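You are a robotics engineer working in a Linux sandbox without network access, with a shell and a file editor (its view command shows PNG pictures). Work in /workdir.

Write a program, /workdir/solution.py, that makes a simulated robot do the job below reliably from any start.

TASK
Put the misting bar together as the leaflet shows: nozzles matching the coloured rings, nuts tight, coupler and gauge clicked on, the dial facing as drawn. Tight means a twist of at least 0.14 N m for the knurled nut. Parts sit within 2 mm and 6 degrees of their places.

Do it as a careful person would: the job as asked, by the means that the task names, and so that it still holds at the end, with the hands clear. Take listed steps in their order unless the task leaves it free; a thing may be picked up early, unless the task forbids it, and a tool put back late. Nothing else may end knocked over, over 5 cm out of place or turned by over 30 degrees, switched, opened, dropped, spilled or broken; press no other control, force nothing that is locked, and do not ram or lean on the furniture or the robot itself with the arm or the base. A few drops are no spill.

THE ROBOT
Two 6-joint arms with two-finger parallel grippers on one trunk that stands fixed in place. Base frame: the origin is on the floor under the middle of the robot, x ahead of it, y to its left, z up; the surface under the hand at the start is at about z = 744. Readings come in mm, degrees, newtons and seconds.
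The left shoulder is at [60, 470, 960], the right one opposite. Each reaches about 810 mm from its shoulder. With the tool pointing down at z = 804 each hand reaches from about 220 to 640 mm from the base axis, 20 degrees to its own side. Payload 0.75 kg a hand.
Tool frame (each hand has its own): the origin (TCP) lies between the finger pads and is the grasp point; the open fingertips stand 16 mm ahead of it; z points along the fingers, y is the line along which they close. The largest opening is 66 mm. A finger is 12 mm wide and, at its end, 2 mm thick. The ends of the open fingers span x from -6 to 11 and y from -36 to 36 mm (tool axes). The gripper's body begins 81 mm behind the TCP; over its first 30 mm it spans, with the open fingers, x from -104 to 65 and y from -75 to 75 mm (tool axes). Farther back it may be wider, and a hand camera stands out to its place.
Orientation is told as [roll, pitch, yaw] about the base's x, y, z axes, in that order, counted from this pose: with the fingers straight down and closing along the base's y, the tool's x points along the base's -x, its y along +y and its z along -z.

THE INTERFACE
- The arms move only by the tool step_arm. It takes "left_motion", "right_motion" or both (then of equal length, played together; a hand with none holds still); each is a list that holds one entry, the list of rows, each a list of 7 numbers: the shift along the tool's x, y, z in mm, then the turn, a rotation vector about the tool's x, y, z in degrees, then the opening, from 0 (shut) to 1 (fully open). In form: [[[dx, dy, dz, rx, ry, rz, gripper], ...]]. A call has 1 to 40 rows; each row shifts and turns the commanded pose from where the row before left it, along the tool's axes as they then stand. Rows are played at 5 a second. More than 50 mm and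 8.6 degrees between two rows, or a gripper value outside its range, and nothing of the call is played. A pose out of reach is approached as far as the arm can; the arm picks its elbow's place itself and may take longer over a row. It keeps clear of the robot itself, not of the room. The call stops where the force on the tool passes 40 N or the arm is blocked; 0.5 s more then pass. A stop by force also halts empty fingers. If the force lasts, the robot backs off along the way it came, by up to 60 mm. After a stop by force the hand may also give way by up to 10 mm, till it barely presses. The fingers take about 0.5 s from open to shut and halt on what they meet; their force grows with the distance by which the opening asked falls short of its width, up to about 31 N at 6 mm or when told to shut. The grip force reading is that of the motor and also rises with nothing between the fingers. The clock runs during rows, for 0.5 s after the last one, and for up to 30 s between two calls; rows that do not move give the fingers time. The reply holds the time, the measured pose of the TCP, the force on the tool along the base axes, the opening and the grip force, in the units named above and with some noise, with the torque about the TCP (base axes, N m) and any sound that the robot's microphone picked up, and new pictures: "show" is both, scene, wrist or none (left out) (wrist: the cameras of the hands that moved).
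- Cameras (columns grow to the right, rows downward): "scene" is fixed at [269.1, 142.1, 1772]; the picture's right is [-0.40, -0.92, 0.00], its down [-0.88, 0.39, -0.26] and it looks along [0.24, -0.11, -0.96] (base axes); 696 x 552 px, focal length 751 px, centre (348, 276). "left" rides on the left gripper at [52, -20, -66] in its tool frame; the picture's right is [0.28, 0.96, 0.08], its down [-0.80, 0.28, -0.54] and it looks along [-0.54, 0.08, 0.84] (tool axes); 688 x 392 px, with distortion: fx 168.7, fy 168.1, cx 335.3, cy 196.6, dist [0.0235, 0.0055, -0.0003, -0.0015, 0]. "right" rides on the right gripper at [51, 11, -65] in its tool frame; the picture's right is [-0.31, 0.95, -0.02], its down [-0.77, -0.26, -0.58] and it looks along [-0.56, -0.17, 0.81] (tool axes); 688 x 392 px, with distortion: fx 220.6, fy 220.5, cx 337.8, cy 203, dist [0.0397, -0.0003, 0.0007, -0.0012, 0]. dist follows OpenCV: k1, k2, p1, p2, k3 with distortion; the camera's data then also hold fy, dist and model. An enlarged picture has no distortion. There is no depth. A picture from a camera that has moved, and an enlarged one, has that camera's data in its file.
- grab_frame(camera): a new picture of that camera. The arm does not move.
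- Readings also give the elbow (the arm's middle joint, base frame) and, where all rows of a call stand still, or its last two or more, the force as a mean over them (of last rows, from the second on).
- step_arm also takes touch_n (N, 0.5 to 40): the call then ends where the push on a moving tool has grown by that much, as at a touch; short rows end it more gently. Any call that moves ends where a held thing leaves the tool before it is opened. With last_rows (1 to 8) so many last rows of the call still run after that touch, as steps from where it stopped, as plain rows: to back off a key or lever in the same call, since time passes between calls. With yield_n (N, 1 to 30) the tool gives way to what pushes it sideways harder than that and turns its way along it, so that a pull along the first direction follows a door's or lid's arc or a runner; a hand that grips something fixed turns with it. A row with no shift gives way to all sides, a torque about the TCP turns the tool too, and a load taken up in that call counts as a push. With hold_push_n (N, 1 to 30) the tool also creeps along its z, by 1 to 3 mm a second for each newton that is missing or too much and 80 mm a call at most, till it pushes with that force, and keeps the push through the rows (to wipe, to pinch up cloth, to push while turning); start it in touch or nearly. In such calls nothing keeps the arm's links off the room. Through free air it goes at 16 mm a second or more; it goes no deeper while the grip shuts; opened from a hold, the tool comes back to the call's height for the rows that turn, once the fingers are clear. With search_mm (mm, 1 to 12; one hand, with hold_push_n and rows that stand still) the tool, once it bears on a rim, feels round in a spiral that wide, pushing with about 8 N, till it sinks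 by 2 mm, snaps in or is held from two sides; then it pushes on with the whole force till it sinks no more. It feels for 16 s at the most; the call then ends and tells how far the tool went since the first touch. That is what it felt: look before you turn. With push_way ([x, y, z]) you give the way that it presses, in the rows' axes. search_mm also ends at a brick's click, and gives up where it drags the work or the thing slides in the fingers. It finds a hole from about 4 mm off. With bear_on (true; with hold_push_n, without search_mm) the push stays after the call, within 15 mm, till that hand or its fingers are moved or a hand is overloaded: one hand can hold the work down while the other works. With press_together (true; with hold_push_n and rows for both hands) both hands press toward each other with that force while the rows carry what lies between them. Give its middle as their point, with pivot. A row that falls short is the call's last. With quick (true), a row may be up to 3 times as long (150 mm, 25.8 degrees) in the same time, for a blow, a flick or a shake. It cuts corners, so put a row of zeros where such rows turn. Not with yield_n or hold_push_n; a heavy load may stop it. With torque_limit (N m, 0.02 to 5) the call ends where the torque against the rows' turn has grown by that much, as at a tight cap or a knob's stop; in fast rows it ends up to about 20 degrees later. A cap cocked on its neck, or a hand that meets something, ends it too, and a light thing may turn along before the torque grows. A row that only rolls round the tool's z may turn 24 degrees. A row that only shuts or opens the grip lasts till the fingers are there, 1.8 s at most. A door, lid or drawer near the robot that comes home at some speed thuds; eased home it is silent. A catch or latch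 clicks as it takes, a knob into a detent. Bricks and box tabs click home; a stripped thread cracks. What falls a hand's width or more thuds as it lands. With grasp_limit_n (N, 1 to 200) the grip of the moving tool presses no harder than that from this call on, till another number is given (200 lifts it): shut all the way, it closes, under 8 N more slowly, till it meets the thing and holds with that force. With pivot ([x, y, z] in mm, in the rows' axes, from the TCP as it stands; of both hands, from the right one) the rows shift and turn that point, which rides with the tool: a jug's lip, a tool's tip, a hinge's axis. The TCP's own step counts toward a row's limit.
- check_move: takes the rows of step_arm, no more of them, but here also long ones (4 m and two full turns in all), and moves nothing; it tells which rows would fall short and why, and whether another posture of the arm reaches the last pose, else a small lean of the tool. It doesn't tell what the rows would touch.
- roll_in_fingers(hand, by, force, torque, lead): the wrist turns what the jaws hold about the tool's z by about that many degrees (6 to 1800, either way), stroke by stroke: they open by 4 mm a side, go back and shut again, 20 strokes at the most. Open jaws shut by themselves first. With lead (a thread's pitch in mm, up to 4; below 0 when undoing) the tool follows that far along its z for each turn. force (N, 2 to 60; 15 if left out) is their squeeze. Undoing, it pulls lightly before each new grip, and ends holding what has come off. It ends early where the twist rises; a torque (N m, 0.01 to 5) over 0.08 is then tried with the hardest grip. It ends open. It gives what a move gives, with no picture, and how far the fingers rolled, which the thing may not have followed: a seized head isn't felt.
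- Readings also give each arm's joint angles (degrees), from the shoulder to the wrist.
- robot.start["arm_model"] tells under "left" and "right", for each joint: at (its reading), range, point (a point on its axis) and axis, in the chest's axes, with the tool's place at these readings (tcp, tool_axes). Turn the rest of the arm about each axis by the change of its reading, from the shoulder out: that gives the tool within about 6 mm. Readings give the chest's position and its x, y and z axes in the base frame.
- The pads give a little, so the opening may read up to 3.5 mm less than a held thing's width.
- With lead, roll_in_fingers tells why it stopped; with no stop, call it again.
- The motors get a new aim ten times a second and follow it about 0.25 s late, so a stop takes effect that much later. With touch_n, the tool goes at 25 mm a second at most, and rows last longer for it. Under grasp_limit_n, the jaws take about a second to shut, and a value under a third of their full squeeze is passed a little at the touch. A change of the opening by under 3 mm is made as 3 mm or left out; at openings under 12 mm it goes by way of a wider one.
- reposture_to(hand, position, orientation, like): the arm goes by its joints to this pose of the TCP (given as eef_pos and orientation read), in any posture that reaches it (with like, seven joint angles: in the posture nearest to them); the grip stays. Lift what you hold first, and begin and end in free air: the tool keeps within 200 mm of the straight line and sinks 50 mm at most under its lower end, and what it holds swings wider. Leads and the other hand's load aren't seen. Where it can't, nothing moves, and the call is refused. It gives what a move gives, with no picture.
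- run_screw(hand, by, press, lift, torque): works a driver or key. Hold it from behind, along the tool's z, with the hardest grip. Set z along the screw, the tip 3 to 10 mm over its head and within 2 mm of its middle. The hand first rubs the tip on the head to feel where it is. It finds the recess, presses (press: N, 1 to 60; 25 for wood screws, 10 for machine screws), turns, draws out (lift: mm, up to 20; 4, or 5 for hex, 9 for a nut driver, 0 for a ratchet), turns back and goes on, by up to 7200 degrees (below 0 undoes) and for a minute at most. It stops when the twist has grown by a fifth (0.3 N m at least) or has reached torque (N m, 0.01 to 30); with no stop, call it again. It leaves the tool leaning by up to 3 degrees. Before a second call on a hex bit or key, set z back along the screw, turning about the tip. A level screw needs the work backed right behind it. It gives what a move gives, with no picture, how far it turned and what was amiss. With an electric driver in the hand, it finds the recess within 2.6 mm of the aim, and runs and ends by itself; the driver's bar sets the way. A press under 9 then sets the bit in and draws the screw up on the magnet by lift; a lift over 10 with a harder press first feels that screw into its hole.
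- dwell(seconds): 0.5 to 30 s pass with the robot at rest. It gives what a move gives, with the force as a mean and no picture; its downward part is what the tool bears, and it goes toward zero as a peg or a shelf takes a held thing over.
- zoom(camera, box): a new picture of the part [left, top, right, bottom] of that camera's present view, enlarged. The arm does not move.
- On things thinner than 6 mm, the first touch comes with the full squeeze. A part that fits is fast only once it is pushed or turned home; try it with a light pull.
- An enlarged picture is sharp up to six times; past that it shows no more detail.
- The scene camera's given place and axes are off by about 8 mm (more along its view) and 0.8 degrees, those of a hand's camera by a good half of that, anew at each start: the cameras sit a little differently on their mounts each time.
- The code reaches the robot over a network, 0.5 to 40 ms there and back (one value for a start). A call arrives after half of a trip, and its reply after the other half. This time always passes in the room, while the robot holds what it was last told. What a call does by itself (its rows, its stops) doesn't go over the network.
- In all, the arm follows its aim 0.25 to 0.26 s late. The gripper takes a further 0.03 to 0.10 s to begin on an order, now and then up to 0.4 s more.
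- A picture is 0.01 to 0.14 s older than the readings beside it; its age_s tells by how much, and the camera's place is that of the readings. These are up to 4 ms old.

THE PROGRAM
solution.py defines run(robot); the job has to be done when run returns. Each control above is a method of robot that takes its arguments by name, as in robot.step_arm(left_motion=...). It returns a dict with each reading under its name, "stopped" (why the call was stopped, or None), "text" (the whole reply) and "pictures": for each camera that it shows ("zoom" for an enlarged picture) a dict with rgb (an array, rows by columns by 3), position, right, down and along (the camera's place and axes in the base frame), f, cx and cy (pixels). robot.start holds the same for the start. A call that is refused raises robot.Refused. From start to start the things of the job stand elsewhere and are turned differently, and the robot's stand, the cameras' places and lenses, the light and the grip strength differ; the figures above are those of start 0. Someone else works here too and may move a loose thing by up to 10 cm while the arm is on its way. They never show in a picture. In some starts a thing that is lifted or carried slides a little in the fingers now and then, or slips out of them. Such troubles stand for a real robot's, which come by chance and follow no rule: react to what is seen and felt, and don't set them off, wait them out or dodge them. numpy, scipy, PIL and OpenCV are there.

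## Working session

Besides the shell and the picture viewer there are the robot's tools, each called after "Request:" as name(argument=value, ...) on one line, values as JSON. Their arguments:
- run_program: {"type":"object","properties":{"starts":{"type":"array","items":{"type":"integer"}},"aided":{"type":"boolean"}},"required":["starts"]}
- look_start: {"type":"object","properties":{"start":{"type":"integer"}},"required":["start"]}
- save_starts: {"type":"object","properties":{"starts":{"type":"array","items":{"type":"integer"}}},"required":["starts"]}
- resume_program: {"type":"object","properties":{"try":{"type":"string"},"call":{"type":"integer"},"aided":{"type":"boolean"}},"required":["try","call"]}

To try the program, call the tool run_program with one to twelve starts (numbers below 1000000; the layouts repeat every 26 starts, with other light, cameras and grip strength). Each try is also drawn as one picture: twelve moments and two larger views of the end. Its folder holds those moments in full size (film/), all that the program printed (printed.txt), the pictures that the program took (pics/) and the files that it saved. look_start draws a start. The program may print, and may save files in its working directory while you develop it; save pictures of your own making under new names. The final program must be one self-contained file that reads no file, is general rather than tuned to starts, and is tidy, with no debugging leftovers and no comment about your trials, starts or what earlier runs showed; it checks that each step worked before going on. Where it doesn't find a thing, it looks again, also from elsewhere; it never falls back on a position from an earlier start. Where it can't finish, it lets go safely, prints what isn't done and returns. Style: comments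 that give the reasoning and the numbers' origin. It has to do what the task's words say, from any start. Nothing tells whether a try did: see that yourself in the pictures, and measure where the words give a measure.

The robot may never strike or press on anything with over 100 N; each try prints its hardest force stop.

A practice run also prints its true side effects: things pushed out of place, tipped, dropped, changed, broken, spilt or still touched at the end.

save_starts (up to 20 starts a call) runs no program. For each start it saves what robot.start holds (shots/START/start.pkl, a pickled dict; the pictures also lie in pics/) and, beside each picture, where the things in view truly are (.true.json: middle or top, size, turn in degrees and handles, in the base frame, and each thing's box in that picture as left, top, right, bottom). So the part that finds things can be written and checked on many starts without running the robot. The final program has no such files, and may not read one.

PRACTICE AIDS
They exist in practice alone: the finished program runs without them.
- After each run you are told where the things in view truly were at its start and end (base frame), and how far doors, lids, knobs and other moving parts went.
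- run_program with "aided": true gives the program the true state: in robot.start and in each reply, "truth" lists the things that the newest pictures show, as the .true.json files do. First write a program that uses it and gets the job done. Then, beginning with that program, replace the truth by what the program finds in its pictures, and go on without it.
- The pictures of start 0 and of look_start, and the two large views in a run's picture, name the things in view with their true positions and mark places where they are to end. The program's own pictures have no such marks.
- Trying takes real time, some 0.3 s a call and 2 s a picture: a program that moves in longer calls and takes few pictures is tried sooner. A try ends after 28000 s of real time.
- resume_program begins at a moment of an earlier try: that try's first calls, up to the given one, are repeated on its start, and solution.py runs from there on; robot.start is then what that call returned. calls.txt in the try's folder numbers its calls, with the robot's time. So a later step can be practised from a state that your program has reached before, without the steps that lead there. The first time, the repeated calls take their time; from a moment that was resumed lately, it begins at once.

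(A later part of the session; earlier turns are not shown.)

View /workdir/v/a.png

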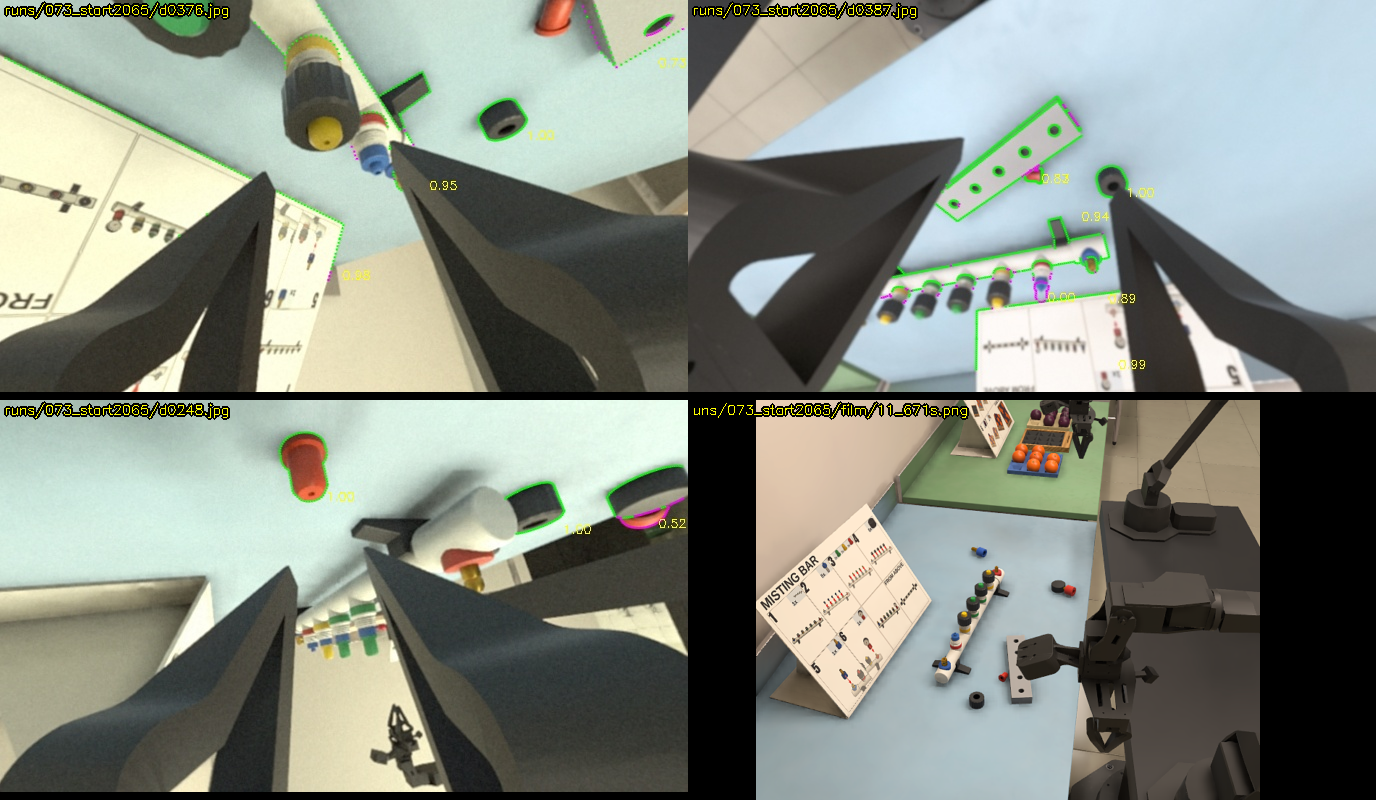

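```bash
cd /workdir && wc -l src/*.py && cat src/f_motion.py
```

```text
   101 src/a_geometry.py
   119 src/b_shapes.py
    91 src/c_belief.py
   286 src/d_vision.py
   116 src/e_arm.py
   210 src/f_motion.py
   282 src/g_bench.py
   203 src/h_plan.py
   207 src/i_handling.py
   454 src/j_job.py
  2069 total
class Blocked(Exception):
    """A move that should have been free was stopped."""


def eased(count):
    """Shares of a way, row by row, that start and end slowly."""
    return (1 - np.cos(np.linspace(0, np.pi, int(count) + 2)[1:])) / 2


def line(start, by, pace=12):
    """Poses along a straight nudge, about `pace` mm apart."""
    by = np.pad(np.asarray(by, float), (0, 6 - len(by)))
    return [nudged(start, by * share) for share in eased(max(norm(by[:3]) / pace, norm(by[3:]) / 4))]


def path(*corners):
    """Poses along brisk straight lines from corner to corner."""
    return [pose for start, end in zip(corners, corners[1:]) for pose in line(start, difference(end, start), 20)]


class Hand(Arm):
    """An arm that can be moved. The robot never tells the pose it is commanded to, and rows count
    from that pose, so `aim` keeps track of it."""

    RANGE = np.array([(-174, -103, 3, -174, 3, -174), (174, 69.8, 177, 174, 125, 174)])

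    def __init__(self, rig, side):
        super().__init__(rig.belief, side, rig.robot.start)
        self.rig = rig
        self.aim = self.reading.copy()
        self.opening = OPEN
        self.failures = []  # true poses at which something went wrong; plans try others first

    def joints_at(self, aims):
        return solve(inverse(self.base) @ aims)

    def swing(self, start, end, pace=1.0):
        """Aims that lead from one to another with all joints turning evenly."""
        start, end = self.joints_at(start), self.joints_at(end)
        poses = links(np.linspace(start, end, 21))[-1]
        steps = np.array([difference(b, a) for a, b in zip(poses, poses[1:])])
        rows = 20 * max(norm(steps[:, :3], axis=1).max() / 30, norm(steps[:, 3:], axis=1).max() / 5.2)
        return list(self.base @ links(start + np.outer(eased(rows / pace + 1), end - start))[-1])

    def row_to(self, pose):
        # The robot rounds rows to 0.1 mm and 0.01 degrees.
        step = inverse(self.aim) @ pose
        move, twist = step[:3, 3].round(1), turn_vector(step[:3, :3]).round(2)
        self.aim = self.aim @ frame(turn(twist), move)
        return [*move.tolist(), *twist.tolist(), min(float(self.opening) / OPEN, 1.0)]

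    def play(self, aims, **options):
        """Go through the aims, a row each, kept within the joints' ranges and a row's limits."""
        rows = []
        for aim in self.base @ links(self.joints_at(np.array(aims)).clip(*self.RANGE))[-1]:
            start, by = self.aim, difference(aim, self.aim)
            count = int(max(norm(by[:3]) / 49, norm(by[3:]) / 8.4)) + 1
            rows += [self.row_to(nudged(start, by * (k + 1) / count)) for k in range(count)]
        for first in range(0, len(rows), 40):
            reply = self.rig.call("step_arm", **{self.side + "_motion": [rows[first:first + 40]]}, **options)
            if reply["stopped"] or "out of reach" in reply["text"]:
                self.aim = self.reading.copy()
                raise Blocked(reply["stopped"] or "a pose was out of reach")
        return reply

    def nudge(self, by, pace=12):
        return self.play(line(self.aim, by, pace))

    def grip(self, opening, **options):
        """Open or shut the fingers. A stop halts them too, so they are then told once more."""
        self.opening = opening
        for _ in range(2):
            with contextlib.suppress(Blocked):
                return self.play([self.aim] * 2, **options)

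    def grasp(self):
        """Shut gently, then firmly. At full speed a fingertip may jam on a part's edge with a jolt."""
        for squeeze in (5, 200):
            self.grip(0, grasp_limit_n=squeeze)

    def settle(self):
        """Make the aim known after the robot has shifted it by itself: a move by the joints, even
        to where the hand already is, sets the aim outright."""
        self.aim = self.reading.copy()
        orientation = Rotation.from_matrix((self.aim @ DOWN)[:3, :3]).as_euler("xyz", degrees=True)
        with contextlib.suppress(Blocked):
            self.rig.call("reposture_to", hand=self.side, position=self.aim[:3, 3].tolist(),
                          orientation=orientation.tolist(), like=self.angles.tolist())

    def press(self, aims, push, **options):
        """Go through the aims while bearing straight down with `push` newtons."""
        self.play(aims, hold_push_n=push, push_way=(-self.pose()[2, :3]).tolist(), **options)

    def turned(self, angle):
        """The aim, turned about the upright through the fingertips."""
        pivot = shift(*apply(self.pose(), PAD))
        return pivot @ spin("z", angle) @ inverse(pivot) @ self.aim

    def backlash(self, pose):
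        """So far the aim has to come down before a hand that has risen to this pose follows it."""
        return 8 + 3.4 * RAD * norm(pose[:2, 3] - self.base[:2, 3])

    def above(self, aim, height):
        """Where to come down to an aim from, so that the shoulder turns through its 3 degrees of
        backlash. Far out the way has to slant, or the elbow would make the whole descent."""
        joints = self.joints_at(aim)
        starts = shift(*np.outer(spin("z", joints[0])[:2, 0], -np.arange(20)), height) @ aim
        return starts[np.minimum(joints[1] - self.joints_at(starts)[:, 1], 3).argmax()]

    def correction(self, goal, turn=False):
        """The nudge that should bring the tool down to a true pose, given the joints' friction."""
        by = difference(goal, self.pose()) * np.repeat([1, turn], 3)
        lead = self.aim[:3, 3] - self.reading[:3, 3]
        out, across = spin("z", self.joints[0])[:3, :2].T
        # The waist only starts once its aim leads by about 0.12 degrees.
        side = np.sign(by[:3] @ across) * across
        if by[:3] @ side > 0.4:
            by[:3] += side * max(0, 0.12 * RAD * norm(self.reading[:2, 3] - self.base[:2, 3]) - lead @ side)
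        # Going in or out, shoulder and elbow work against each other. The one that has to reverse
        # sticks, and the tool drops; so no more of that is asked than the descent makes up for.
        outward, downward = self.joints_at(shift(*np.c_[out, -UP]) @ self.reading)[:, 1] - self.joints[1]
        limit = max(-by[2], 1) * max(downward / max(outward, 1e-3), 0.6 * (self.joints[2] > 70))
        by[:3] += out * (np.clip(by[:3] @ out, -limit, limit) - by[:3] @ out)
        return by

    def land(self, goal):
        """Come down on a true pose in shrinking steps; that is good to about a millimetre. Always
        sinking keeps the friction on one side. Only the first step turns, as turns shake the wrist.
        Gives how far aside the tool has ended, or infinity if something was in the way."""
        for attempt in range(3):
            if attempt or norm(difference(goal, self.pose())[3:]) > 3:
                start = shift(z=28) @ self.reading_for(goal)
                top = self.above(start, self.backlash(goal))
                self.play(path(self.aim, shift(z=top[2, 3] - self.aim[2, 3]) @ self.aim, top, start))
            for step, share in enumerate((0.35, 0.35, 0, 0)):
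                error = difference(goal, self.pose())
                log("  land", self.side, error, (self.aim - self.reading)[:3, 3], self.joints[2], self.force[2])  # DBG
                if error[2] < -4 and self.force[2] > 12:  # friction alone reads less on the way down
                    return np.inf
                if error[2] < -1.5:
                    self.nudge(self.correction(shift(z=-error[2] * share) @ goal, turn=step == 0), 6)
            error = difference(goal, self.pose())
            log("  landed", attempt, error)  # DBG
            if norm(error[:2]) < 2.8 and error[2] < 4:
                break
        else:
            self.failures.append(goal)
        return norm(error[:2])

    def sink(self, goal, aside=(0, 0)):
        """Go down to a true pose until something bears the hand with 5 N; all but the last 9 mm of
        the way lie `aside`. Gives the height that is left."""
        free = np.clip(self.force[2], 1.5, 3)
        for _ in range(20):
            height = self.pose()[2, 3] - goal[2, 3]
            if height < 0.6 or self.force[2] > free + 5:
                break
            height = max(height - 4.5, -1)
            by = self.correction(shift(*np.multiply(aside, height > 9), height) @ goal)
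            self.nudge(by[:3] * (0.7, 0.7, 1), 0.7)
            log("  sink", difference(self.pose(), goal), (self.aim - self.reading)[:3, 3], self.force)  # DBG
        return self.pose()[2, 3] - goal[2, 3]

    def draw_out(self, goal):
        """Rise straight up, and once off what bore the hand, toward a true pose. In a plain lift the
        wrist starts long before the shoulder and swings the tool several millimetres aside. Here the
        aim of each joint gains only what that joint still lacks."""
        start, end = self.reading.copy(), self.reading_for(goal)
        for _ in range(40):
            if self.reading[2, 3] > end[2, 3]:
                break
            ahead = (end if self.reading[2, 3] > start[2, 3] + 2.5 else start).copy()
            ahead[2, 3] = self.reading[2, 3] + 4
            self.play([self.base @ links(self.joints_at(self.aim) + 0.8 * (self.joints_at(ahead) - self.joints))[-1]])
            log("  draw", difference(self.pose(), goal), self.force)  # DBG


class Rig:
    def __init__(self, robot):
        self.robot, self.belief = robot, Belief()
        self.hands = [Hand(self, side) for side in ("left", "right")]
        self.scene = Camera(self.belief, "scene", None, robot.start, np.eye(4), (8, 8, 10, 0.7, 0.7, 0.7))

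    def call(self, control, **arguments):
        try:
            reply = getattr(self.robot, control)(**arguments)
        except self.robot.Refused as refusal:
            log("REFUSED", refusal)  # DBG
            raise Blocked(refusal) from refusal
        note_call(self, control, reply)  # DBG
        if "left_eef_pos" in reply:
            for hand in self.hands:
                hand.read(reply)
        return reply

    def picture(self, camera, points=None):
        """The camera's whole view, or as much of it as shows the points, enlarged."""
        if camera.parent:
            camera.parent.blur((0.15, 0.15, 0.15, 0.05, 0.05, 0.05))  # a soft arm is never quite still
        if points is None:
            return Picture(self.call("grab_frame", camera=camera.name)["pictures"][camera.name], camera)
        lens = camera.lens
        size = np.array(lens["rgb"].shape[1::-1])
        seen = apply(inverse(camera.pose()), points)
        pixels = seen[:, :2] / np.maximum(seen[:, 2:], 1) * lens["f"] + (lens["cx"], lens["cy"])
        low, high = pixels.min(0).clip(0, size), pixels.max(0).clip(0, size)
        half = size / 2 * np.clip(((high - low + 16) / size).max(), 1 / 6, 1)  # sharp up to six times
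        middle = ((low + high) / 2).clip(half, size - half)
        box = np.r_[middle - half, middle + half].round().tolist()
        return Picture(self.call("zoom", camera=camera.name, box=box)["pictures"]["zoom"], camera)
```

```bash
cd /workdir && cat src/j_job.py
```

```text
# ----------------------------------------------------------------------------------------------
# The job.
# ----------------------------------------------------------------------------------------------

# Heights over its seat at which a part first meets what it goes on, and at which it is safely on.
ENTRY = {"strainer": (22, 10), "nozzle": (6, 3), "nut": (28, 4), "coupler": (16, 6), "gauge": (16, 6)}
PITCH = 2.15  # of the nuts, from their sinking
ASKEW = (2, 2, 6, 11, 11, 10)  # about so far off is a part that has stuck on its way into a seat

# One carry of a part: the tool's poses at both ends, and the seat or the place on the table.
Leg = collections.namedtuple("Leg", "hand part width start end place seat")


class Unfinished(Exception):
    """A step can't be done."""


class Seat:
    """One place on the bar that is to get a part."""

    def __init__(self, kind, x):
        self.kind, self.x = kind, x
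        self.step = kind.split()[-1]
        self.place = shift(x, 0, SEAT_HEIGHT[self.step])
        self.spread = (0.6, 0.6, 0.8, 1.5, 1.5, 4 * (kind == "gauge"))  # of a part that rests in it
        self.part = None
        self.tried = self.turned = self.fast = False
        self.stops = 0

    def holds(self, part):
        """Whether a part that rides on the bar sits low and straight here."""
        miss = difference(part.local(), self.place)
        return miss[2] < 3 and norm(miss[3:5]) < 8

    @property
    def done(self):
        return bool(self.part and (self.fast or self.step in ("strainer", "nozzle")))


class Job(Handler):
    def __init__(self, robot):
        super().__init__(robot)
        steps = ["strainer"] * 5, NOZZLES, ["nut"] * 5  # in the leaflet's order
        self.seats = [Seat(kind, x) for kinds in steps for kind, x in zip(kinds, PORT_X)]
        self.seats += [Seat(kind, x) for kind, x in STUB_X.items()]
        self.table_outline = self.bar_home = None
        self.clicks = 0

    def call(self, control, **arguments):
        """Listen at every call. Coupler and gauge, in this order, may click on at a light touch or
        only as the fingers let go, and they pop if they come off again."""
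        reply = super().call(control, **arguments)
        heard = " ".join(text for text in reply["text"].splitlines() if text.startswith("heard"))
        self.clicks += heard.count("snap") + heard.count("click") - heard.count("pop")
        for earlier, seat in enumerate(self.seats[-2:]):
            seat.fast = self.clicks > earlier
        return reply

    def stack(self, seat):
        return [other.part for other in self.seats if other.x == seat.x and other.part]

    def spare(self, seats):
        """The parts that are still to be fitted to these seats."""
        fitted = [seat.part for seat in self.seats]
        return [part for part in self.parts if part not in fitted and any(part.kind == seat.kind for seat in seats)]

    def misplaced(self, seats):
        """Those of them that are stuck on the bar, askew or the wrong way round."""
        return [part for part in self.spare(seats) if part.parent is self.bar]

    def open_seats(self):
        """The seats that are left of the first step that isn't done."""
        seats = [seat for seat in self.seats if not seat.done]
        return [seat for seat in seats if seat.step == seats[0].step]

    def review(self, picture, fallen=True):
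        """Parts can also be knocked or taken out of their seats, as long as nothing holds them."""
        super().review(picture, fallen)
        held_down = [seat.x for seat in self.seats if seat.turned or seat.fast]
        for seat in self.seats:
            if seat.part and self.bar.known and seat.x not in held_down and self.vanished(picture, seat.part):
                log("unseated", seat.kind, seat.x)  # DBG
                seat.part.parent = seat.part = None

    def discover(self, picture, fallen=True):
        """A missing part may also be in a seat that it was brought to."""
        for seat in self.seats:
            part = next((part for part in self.missing() if part.kind == seat.kind), None)
            if part and self.bar.known and seat.tried and not seat.part and not self.misplaced([seat]):
                part.attach(self.bar, seat.place, seat.spread)
                if not self.measure(picture, part, support=0.7, slide=ASKEW):
                    part.parent = None
                elif seat.holds(part):
                    log("reseated", seat.kind, seat.x)  # DBG
                    seat.part = part
        super().discover(picture, fallen)

    def reach_seat(self, seat):
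        # The fingertips end just above the port, nearer than the terrain's margins allow.
        place = self.bar.pose() @ shift(z=5 * (seat.step == "strainer")) @ seat.place
        return Reach(self.hands, seat.kind, place, self.terrain(*self.stack(seat), *self.misplaced([seat])))

    def relays(self, part):
        """Places at which a part can be set down on its way: roomy spots among the other things."""
        terrain = self.terrain(part)
        spots = np.array(list(itertools.product(*(np.arange(*r, 15.0) for r in WORK_AREA))))
        inside = np.array([cv2.pointPolygonTest(self.table_outline, tuple(spot), True) for spot in spots])
        spans = np.array([norm(spots - hand.base[:2, 3], axis=1) for hand in self.hands])
        room = terrain.room(spots)
        # The table may end right behind the outermost things. Best are spots that both hands reach upright.
        merit = np.where(inside > 0, np.minimum(room, 75) + 0.6 * np.minimum(inside, 30), -np.inf)
        merit -= 0.25 * np.maximum(spans.max(0) - 570, 0) + np.maximum(spans.min(0) - 580, 0)
        tilt = max(angle_between(part.pose()[:3, 2], UP), 90 * (part.parent in self.hands))
        rests = RESTS[part.kind] + (180,) * (part.kind == "nut")
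        tips = [tip for tip in rests if abs(tip) < tilt + 60]  # never farther from upright
        relays = []
        for _ in range(8):
            best = merit.argmax()
            merit[norm(spots - spots[best], axis=1) < 70] = -np.inf
            for tip in tips:
                if room[best] > (28 if tip == 0 else 65 if part.kind == "gauge" else 42):
                    headings = np.arange(0, 360, 45) if tip or part.kind == "gauge" else [0]
                    places = shift(*spots[best], self.level()) @ spin("z", headings) @ resting(part.kind, tip)
                    relays += [Reach(self.hands, part.kind, place, terrain) for place in places]
        return relays

    def pairing(self, seats):
        """The parts at hand, how to take each, how to reach each seat, and the cost of each pair."""
        held = [part for hand in self.hands for part in self.held_by(hand)]
        parts = held or self.misplaced(seats) or [part for part in self.spare(seats) if part.known]
        starts = [None if held else self.reach(part) for part in parts]
        taking = [start.costs if start else holding_costs(self.hands, part) for start, part in zip(starts, parts)]
        goals = [self.reach_seat(seat) for seat in seats]
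        costs = [[min((first + goal.costs).min(), first.min() + goal.costs.min() + RELAY_COST)
                  if part.kind == seat.kind else np.inf for seat, goal in zip(seats, goals)]
                 for part, first in zip(parts, taking)]
        return parts, starts, taking, goals, np.reshape(costs, (len(parts), len(seats)))

    def plan(self, seats):
        """Pair parts with seats; for the easiest pair that can be served, if any, give the next leg."""
        parts, starts, taking, goals, costs = self.pairing(seats)
        for p, s in sorted(zip(*linear_sum_assignment(costs.clip(0, 100))), key=lambda pair: costs[pair]):
            cost, hand, grasp, stop = first_leg(taking[p], goals[s], [])
            if cost > costs[p, s] + 1 and np.isfinite(taking[p].min() + goals[s].costs.min()):
                cost, hand, grasp, stop = first_leg(taking[p], goals[s], self.relays(parts[p]))
            if np.isfinite(cost):
                log("LEG", parts[p].kind, parts[p].pose()[:2, 3], self.hands[hand].side, "cost %.1f" % cost, "to", seats[s].x if stop is goals[s] else stop.place[:3, 3], "lean", np.degrees(np.arccos(-np.array([starts[p].poses[hand, grasp, 2, 2] if starts[p] else 0, stop.poses[hand, grasp, 2, 2]]).clip(-1, 1))))  # DBG
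                return Leg(self.hands[hand], parts[p], grasps(parts[p].kind)[1][grasp],
                           starts[p] and starts[p].poses[hand, grasp], stop.poses[hand, grasp],
                           stop.place, seats[s] if stop is goals[s] else None)
        return None

    def release(self, hand):
        """Let go after bearing on the bar. The push is ended first, or the hand would drop."""
        self.bar.blur(JOSTLE)
        hand.settle()
        self.let_go(hand)

    def put_away(self):
        """Set down whatever a hand holds."""
        for hand in self.hands:
            for part in self.held_by(hand):
                holding = holding_costs(self.hands, part)
                stops = [stop for stop in self.relays(part) if np.isfinite((stop.costs + holding).min())]
                if stops:
                    stop = min(stops, key=lambda stop: (stop.costs + holding).min() - RELAY_COST * stop.place[2, 2])
                    self.set_down(hand, part, stop.best(holding)[1], stop.place)

    def make_room(self, cost, trouble):
        """The bar may shield a part from a leaning hand, or stand too far out. Slide it, no farther
        than it takes to bring down the given cost function."""
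        self.put_away()
        start, place = self.bar.pose(), self.bar.place
        around, outside = self.terrain(self.bar, *(seat.part for seat in self.seats)), surface(self.bar.pieces, 8)
        reach = Reach(self.hands, "bar", start, self.terrain())
        best = np.inf, None, None
        for by in np.concatenate([ring(0, radius) for radius in (20, 40, 70)]):
            ending = np.array([strain(hand, shift(*by) @ poses) for hand, poses in zip(self.hands, reach.poses)])
            way = shift(*np.outer(by, (0.25, 0.5, 0.75, 1)), z=1) @ start
            total = norm(by) / 15 + around.crowding(way, outside).max() + (reach.costs + ending).min()
            if total < best[0]:
                self.bar.place = shift(*by) @ place
                best = min(best, (total + cost(), by, ending), key=lambda option: option[0])
                self.bar.place = place
        total, by, ending = best
        log("ROOM", trouble, total, by)  # DBG
        if np.isinf(total) or any(map(self.held_by, self.hands)):
            raise Unfinished(trouble)
        hand, pose, width = reach.best(ending)
        if self.seize(self.bar, hand, pose, width):
            hold = inverse(hand.pose()) @ self.bar.pose()
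            hand.press(line(hand.aim, by, 3), 3)
            self.bar.place = shift(*difference(hand.pose() @ hold, self.bar.pose())[:2]) @ self.bar.place
            self.bar_home = self.bar.pose()
            self.release(hand)
            self.look(hand)

    def insert(self, hand, part, pose, seat):
        """Lower the held part into its seat and let go of it. If it doesn't go in, it stays held."""
        entry, enough = ENTRY[seat.step]
        below = self.stack(seat)
        self.travel(hand, shift(z=entry + 30) @ pose)
        self.look(hand)
        if not self.bar.known or self.stack(seat) != below:
            return
        if not self.check_hold(hand, part):
            return self.put_away()
        place = self.bar.pose() @ seat.place
        goal = self.pose_for(part, place)
        if apart(goal, pose) > 0.28:
            log("far from plan", difference(goal, pose))  # DBG
            return
        seat.tried = True
        # The part beneath may stand a millimetre off the middle. A nut has to pass over it, and yet
        # meet the thread on its middle, or that jerks the bar and the loose nozzles hop off.
        aside = 0.7 * difference(below[-1].pose(), place)[:2] if below else (0, 0)
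        if hand.land(shift(*aside, entry + 6) @ goal) > 4:  # the part can't get there as it is held
            return self.put_away()
        left = hand.sink(goal, aside)
        log("inserted", seat.kind, seat.x, left)  # DBG
        self.bar.blur(JOSTLE)
        if left > enough and not seat.fast:
            hand.failures.append(pose)
            hand.draw_out(shift(*aside, entry + 3) @ goal)
            self.lift(hand)
            if seat.step == "nut":  # it hides the nozzle, which may have come off
                self.put_away()
                self.look_down_on(hand, goal[:3, 3], 160)
            return
        part.attach(self.bar, seat.place, seat.spread)
        seat.part = part
        self.let_go(hand)
        if not seat.fast:
            self.inspect(hand, seat)

    def inspect(self, hand, seat):
        """Check from just above that a part sits low and straight in its seat. Else the seat counts as
        empty again, and the part is taken anew or looked for."""
        self.look(hand)
        part = seat.part
        if part and part.known and not seat.turned:
            if not self.measure(self.close_up(hand, part), part, slide=ASKEW):
                part.parent = None
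            log("seated", bool(part.parent), difference(part.local(), seat.place))  # DBG
            if not (part.known and seat.holds(part)):
                seat.part = None

    def uncover(self, seat):
        """Take a loose part off again, since one beneath it has gone."""
        reach = self.reach_seat(seat)
        if np.isinf(reach.costs.min()):
            raise Unfinished(f"a part is missing under a {seat.kind}")
        if self.take(seat.part, *reach.best()):
            seat.part = None

    def bring(self, seats):
        """Get a part one leg nearer to one of these empty seats."""
        if not any(part.known for part in self.spare(seats)):
            raise Unfinished(f"no {seats[0].kind} was found")
        leg = self.plan(seats)
        if not leg:
            self.make_room(lambda: self.pairing(seats)[-1].min(), f"a {seats[0].kind} is out of reach")
        elif leg.start is None or self.take(leg.part, leg.hand, leg.start, leg.width):
            if leg.seat:
                self.insert(leg.hand, leg.part, leg.end, leg.seat)
            else:
                self.set_down(leg.hand, leg.part, leg.end, leg.place)

    def dial_is_right(self, hand, gauge):
        """The gauge's outline is the same from both sides, so look at the face that is turned to the
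        robot: the dial is about as pale as the tube beneath it, the back a third as pale."""
        side = -np.sign(self.bar.pose()[0, 1])
        spot = apply(gauge.pose(), (0, 45 * side, 0))
        bearing = heading(-side * self.bar.pose()[:3, 1]) - heading(spot - hand.base[:3, 3])
        self.look_down_on(hand, spot, 170, wrap(bearing))
        picture = self.picture(hand.camera)
        view, brightness = View(picture, self.in_sight()), []
        for thing, points in ((gauge, apply(GAUGE_HEAD, np.insert(ring(0, 8), 2, 9 * side, axis=1))),
                              (self.bar, [(x, 16 * side, TUBE_HEIGHT + 4) for x in range(170, 210, 4)])):
            pixels = picture.project(apply(thing.pose(), points))
            in_front = [hit >= 0 and view.items[hit][0] is thing for hit in view.first_hits(pixels)]
            shown = picture.shows(pixels) & in_front
            if shown.sum() < 3:
                return True
            brightness.append(np.median(sample(picture.rgb, pixels[None, shown])))
        log("dial", side, *map(float, brightness))  # DBG
        return (brightness[0] > 0.55 * brightness[1]) == (side < 0)

    def click_on(self, seat):
        """Take the coupler or the gauge anew where it rests, as upright as a hand can, and press it home.
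        Its stub lies beyond the bar's feet, so the other hand has to hold the far end down."""
        part, far = seat.part, self.seats[-1 if seat.kind == "coupler" else -2]
        near = int(part.pose()[1, 3] < self.bar.pose()[1, 3])
        only = np.where(np.eye(2), 0, np.inf)[..., None]  # extra costs that leave just one hand

        def reaches():
            pressing, end = self.reach(part), self.bar.pose() @ shift(far.x, 0, COLLAR_TOP)
            pressing.costs[np.abs(pressing.poses[..., 2, 1]) > 0.2] = np.inf  # in slanting jaws the gauge swivels
            return pressing, Reach(self.hands, "coupler", end, self.terrain(far.part))

        def cost():
            pressing, holding = reaches()
            return pressing.costs[near].min() + holding.costs[1 - near].min()

        if np.isinf(cost()):
            return self.make_room(cost, f"the {part.kind} can't be pressed")
        if part.kind == "gauge" and not self.dial_is_right(self.hands[near], part):
            part.place, seat.part = part.place @ spin("z", 180), None
        if not (seat.part and part.known):
            return
        pressing, holding = reaches()
        hand, pose, width = pressing.best(only[near])
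        helper, rest, girth = holding.best(only[1 - near])
        hold = inverse(part.pose()) @ pose
        if self.seize(self.bar, helper, rest, girth if far.part else 2 * STUB_RADIUS[far.kind]):
            helper.press([helper.aim] * 6, 4)
            self.bar.blur(JOSTLE)
            if part.known and self.seize(part, hand, part.pose() @ hold, width):
                self.press_home(hand, seat, hold)
            else:
                self.inspect(hand, seat)
            self.release(helper)

    def press_home(self, hand, seat, hold):
        """Press harder and harder till it clicks, which takes up to about 25 N, and make up for the arm
        giving way. The heading is set first, since a gauge that has clicked no longer swivels."""
        hand.press([hand.turned(difference(self.bar.pose() @ hold, hand.pose())[5])] * 4, 2)
        straight, pushes = hand.pose(), [12, 18, 22, 26, 30, 30]
        with contextlib.suppress(Blocked):  # the joints' friction may take the reading over its limit
            while pushes and not seat.fast:
                log("press", pushes[0], hand.force, difference(straight, hand.pose()))  # DBG
                aim = nudged(hand.aim, difference(straight, hand.pose()) * (1, 1, 0, 1, 1, 1))
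                hand.press([aim] * 12, pushes.pop(0), yield_n=2)
        self.release(hand)
        if seat.fast:
            seat.part.attach(self.bar, shift(seat.x, 0, COLLAR_TOP), seat.spread)
        else:
            seat.part.blur(seat.spread)
            hand.failures.append(straight)

    def screw(self, seat):
        """Give a nut one stroke. It is tight once it is seen to be down and resists the turn."""
        nut = seat.part

        def strokes():
            stroke = best_stroke(self.hands, nut.pose(), self.terrain(*self.stack(seat)))[1]
            return 1080 / (5 * len(stroke)) if len(stroke) else np.inf

        if strokes() > 20:
            return self.make_room(strokes, "a nut can't be turned")
        hand, stroke = best_stroke(self.hands, nut.pose(), self.terrain(*self.stack(seat)))
        nut.attach(self.bar, shift(seat.x, 0, nut.local()[2, 3]), (0.2, 0.2, 0.8, 0, 0, 0))
        if not self.seize(nut, hand, nut.pose() @ stroke[0], HOLDS["nut"][1]):
            return self.inspect(hand, seat)
        log("stroke", seat.x, hand.side, 5 * len(stroke) - 5, "nut", nut.local()[2, 3], "bar", self.bar.pose()[:2, 3], heading(self.bar.pose()[:3, 0]))  # DBG
        # A swinging tool drags the bar by some millimetres, so each stroke also leads back a little.
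        if not any(other.turned for other in self.seats) or apart(self.bar.pose(), self.bar_home) > 0.2:
            self.bar_home = self.bar.pose()
        seat.turned = True
        back = (self.bar_home @ nut.local() - nut.pose())[:2, 3].clip(-6, 6)
        turned, stiff = self.twist(hand, shift(*np.linspace(0, back, len(stroke)).T) @ nut.pose() @ stroke)
        nut.place = shift(z=-PITCH * turned / 360) @ nut.place
        # The more often it resists, the less its measured height has to bear that out.
        seat.stops += stiff
        seat.fast = stiff and nut.local()[2, 3] < NUT_HOME + min(seat.stops, 3) and self.nip_up(hand)
        if stiff and not seat.fast: log("stiff", seat.x, turned, nut.local()[2, 3])  # DBG
        self.release(hand)

    def twist(self, hand, poses):
        """Turn a nut through these true tool poses. Gives how far it went, and whether it then
        resisted. The light push starts the thread and keeps the bar from being lifted."""
        joints = np.array([hand.joints_at(hand.reading_for(pose)) for pose in poses])
        aims = hand.base @ links(joints + hand.joints_at(hand.aim) - joints[0])[-1]
        stiff = False
        try:
            hand.press(aims[1:], 3, torque_limit=0.12)  # a free nut takes next to nothing
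        except Blocked as stop:
            stiff = "torque" in str(stop)
        return 5 * norm(joints - hand.joints, axis=1).argmin(), stiff

    def nip_up(self, hand):
        """Go on in small turns until the twist is well over the 0.14 N m that the task asks for, as
        the reading includes some 0.05 N m of friction. At about 0.3 the bar turns on the table."""
        twists = []
        while len(twists) < 6 and max(twists[1:], default=0) < 0.27:
            hand.press([hand.turned(-4)], 6)
            twists.append(hand.torque[2])
        log("nip", *twists)  # DBG
        return max(twists) > 0.22

    def advance(self, seats):
        """Make the next move for the open seats of a step."""
        empty = [seat for seat in seats if not seat.part]
        covers = [upper for lower, upper in itertools.combinations(self.seats, 2)
                  if lower in empty and upper.x == lower.x and upper.part]
        if any(covers or part not in self.spare(empty) for hand in self.hands for part in self.held_by(hand)):
            self.put_away()
        elif covers:
            self.uncover(covers[-1])
        elif empty:
            self.bring(empty)
        elif seats[0].step == "nut":
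            self.screw(seats[0])
        else:
            self.click_on(seats[0])

    def work(self):
        """Go through the leaflet's steps. Every move begins with a new look and a new plan, so one
        that went wrong is simply followed by another."""
        moves = collections.Counter()
        while seats := self.open_seats():
            progress = sum(seat.done + bool(seat.part) for seat in self.seats)
            if not moves[progress] and progress in (10, 20, 25, 30, 31, 32, 33): save(self, f"p{progress}")  # DBG
            moves[progress] += 1
            if moves[progress] > (45 if seats[0].turned else 20):
                raise Unfinished(f"the {seats[0].step} step didn't succeed after many tries")
            with self.guarded():
                self.search([self.bar] + self.spare(seats))
                if not self.bar.known:
                    raise Unfinished("the bar wasn't found")
                if self.open_seats() == seats:
                    self.advance(seats)

    def prepare(self):
        self.survey()
        with self.guarded():
            self.search(self.things)
        if not self.bar.known:
            raise Unfinished("the bar wasn't found")
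        self.table_outline = cv2.convexHull(np.array([t.pose()[:2, 3] for t in self.known()], np.float32))
        save(self, "prep")  # DBG

    def withdraw(self):
        """Leave the hands empty and clear of the work."""
        for _ in range(3):
            with self.guarded():
                self.put_away()
                for hand in self.hands:
                    self.park(hand)


def run(robot):
    job = Job(robot)
    try:
        job.prepare()
        job.work()
    except Unfinished as trouble:
        print(f"Stopped: {trouble}.")
        log("UNFINISHED", trouble)  # DBG
    finally:
        job.withdraw()
    undone = [f"{seat.kind} at {seat.x} mm is {'loose' if seat.part else 'missing'}"
              for seat in job.seats if not seat.done]
    print(f"Not done: {', '.join(undone)}." if undone else "The misting bar is assembled.")
```

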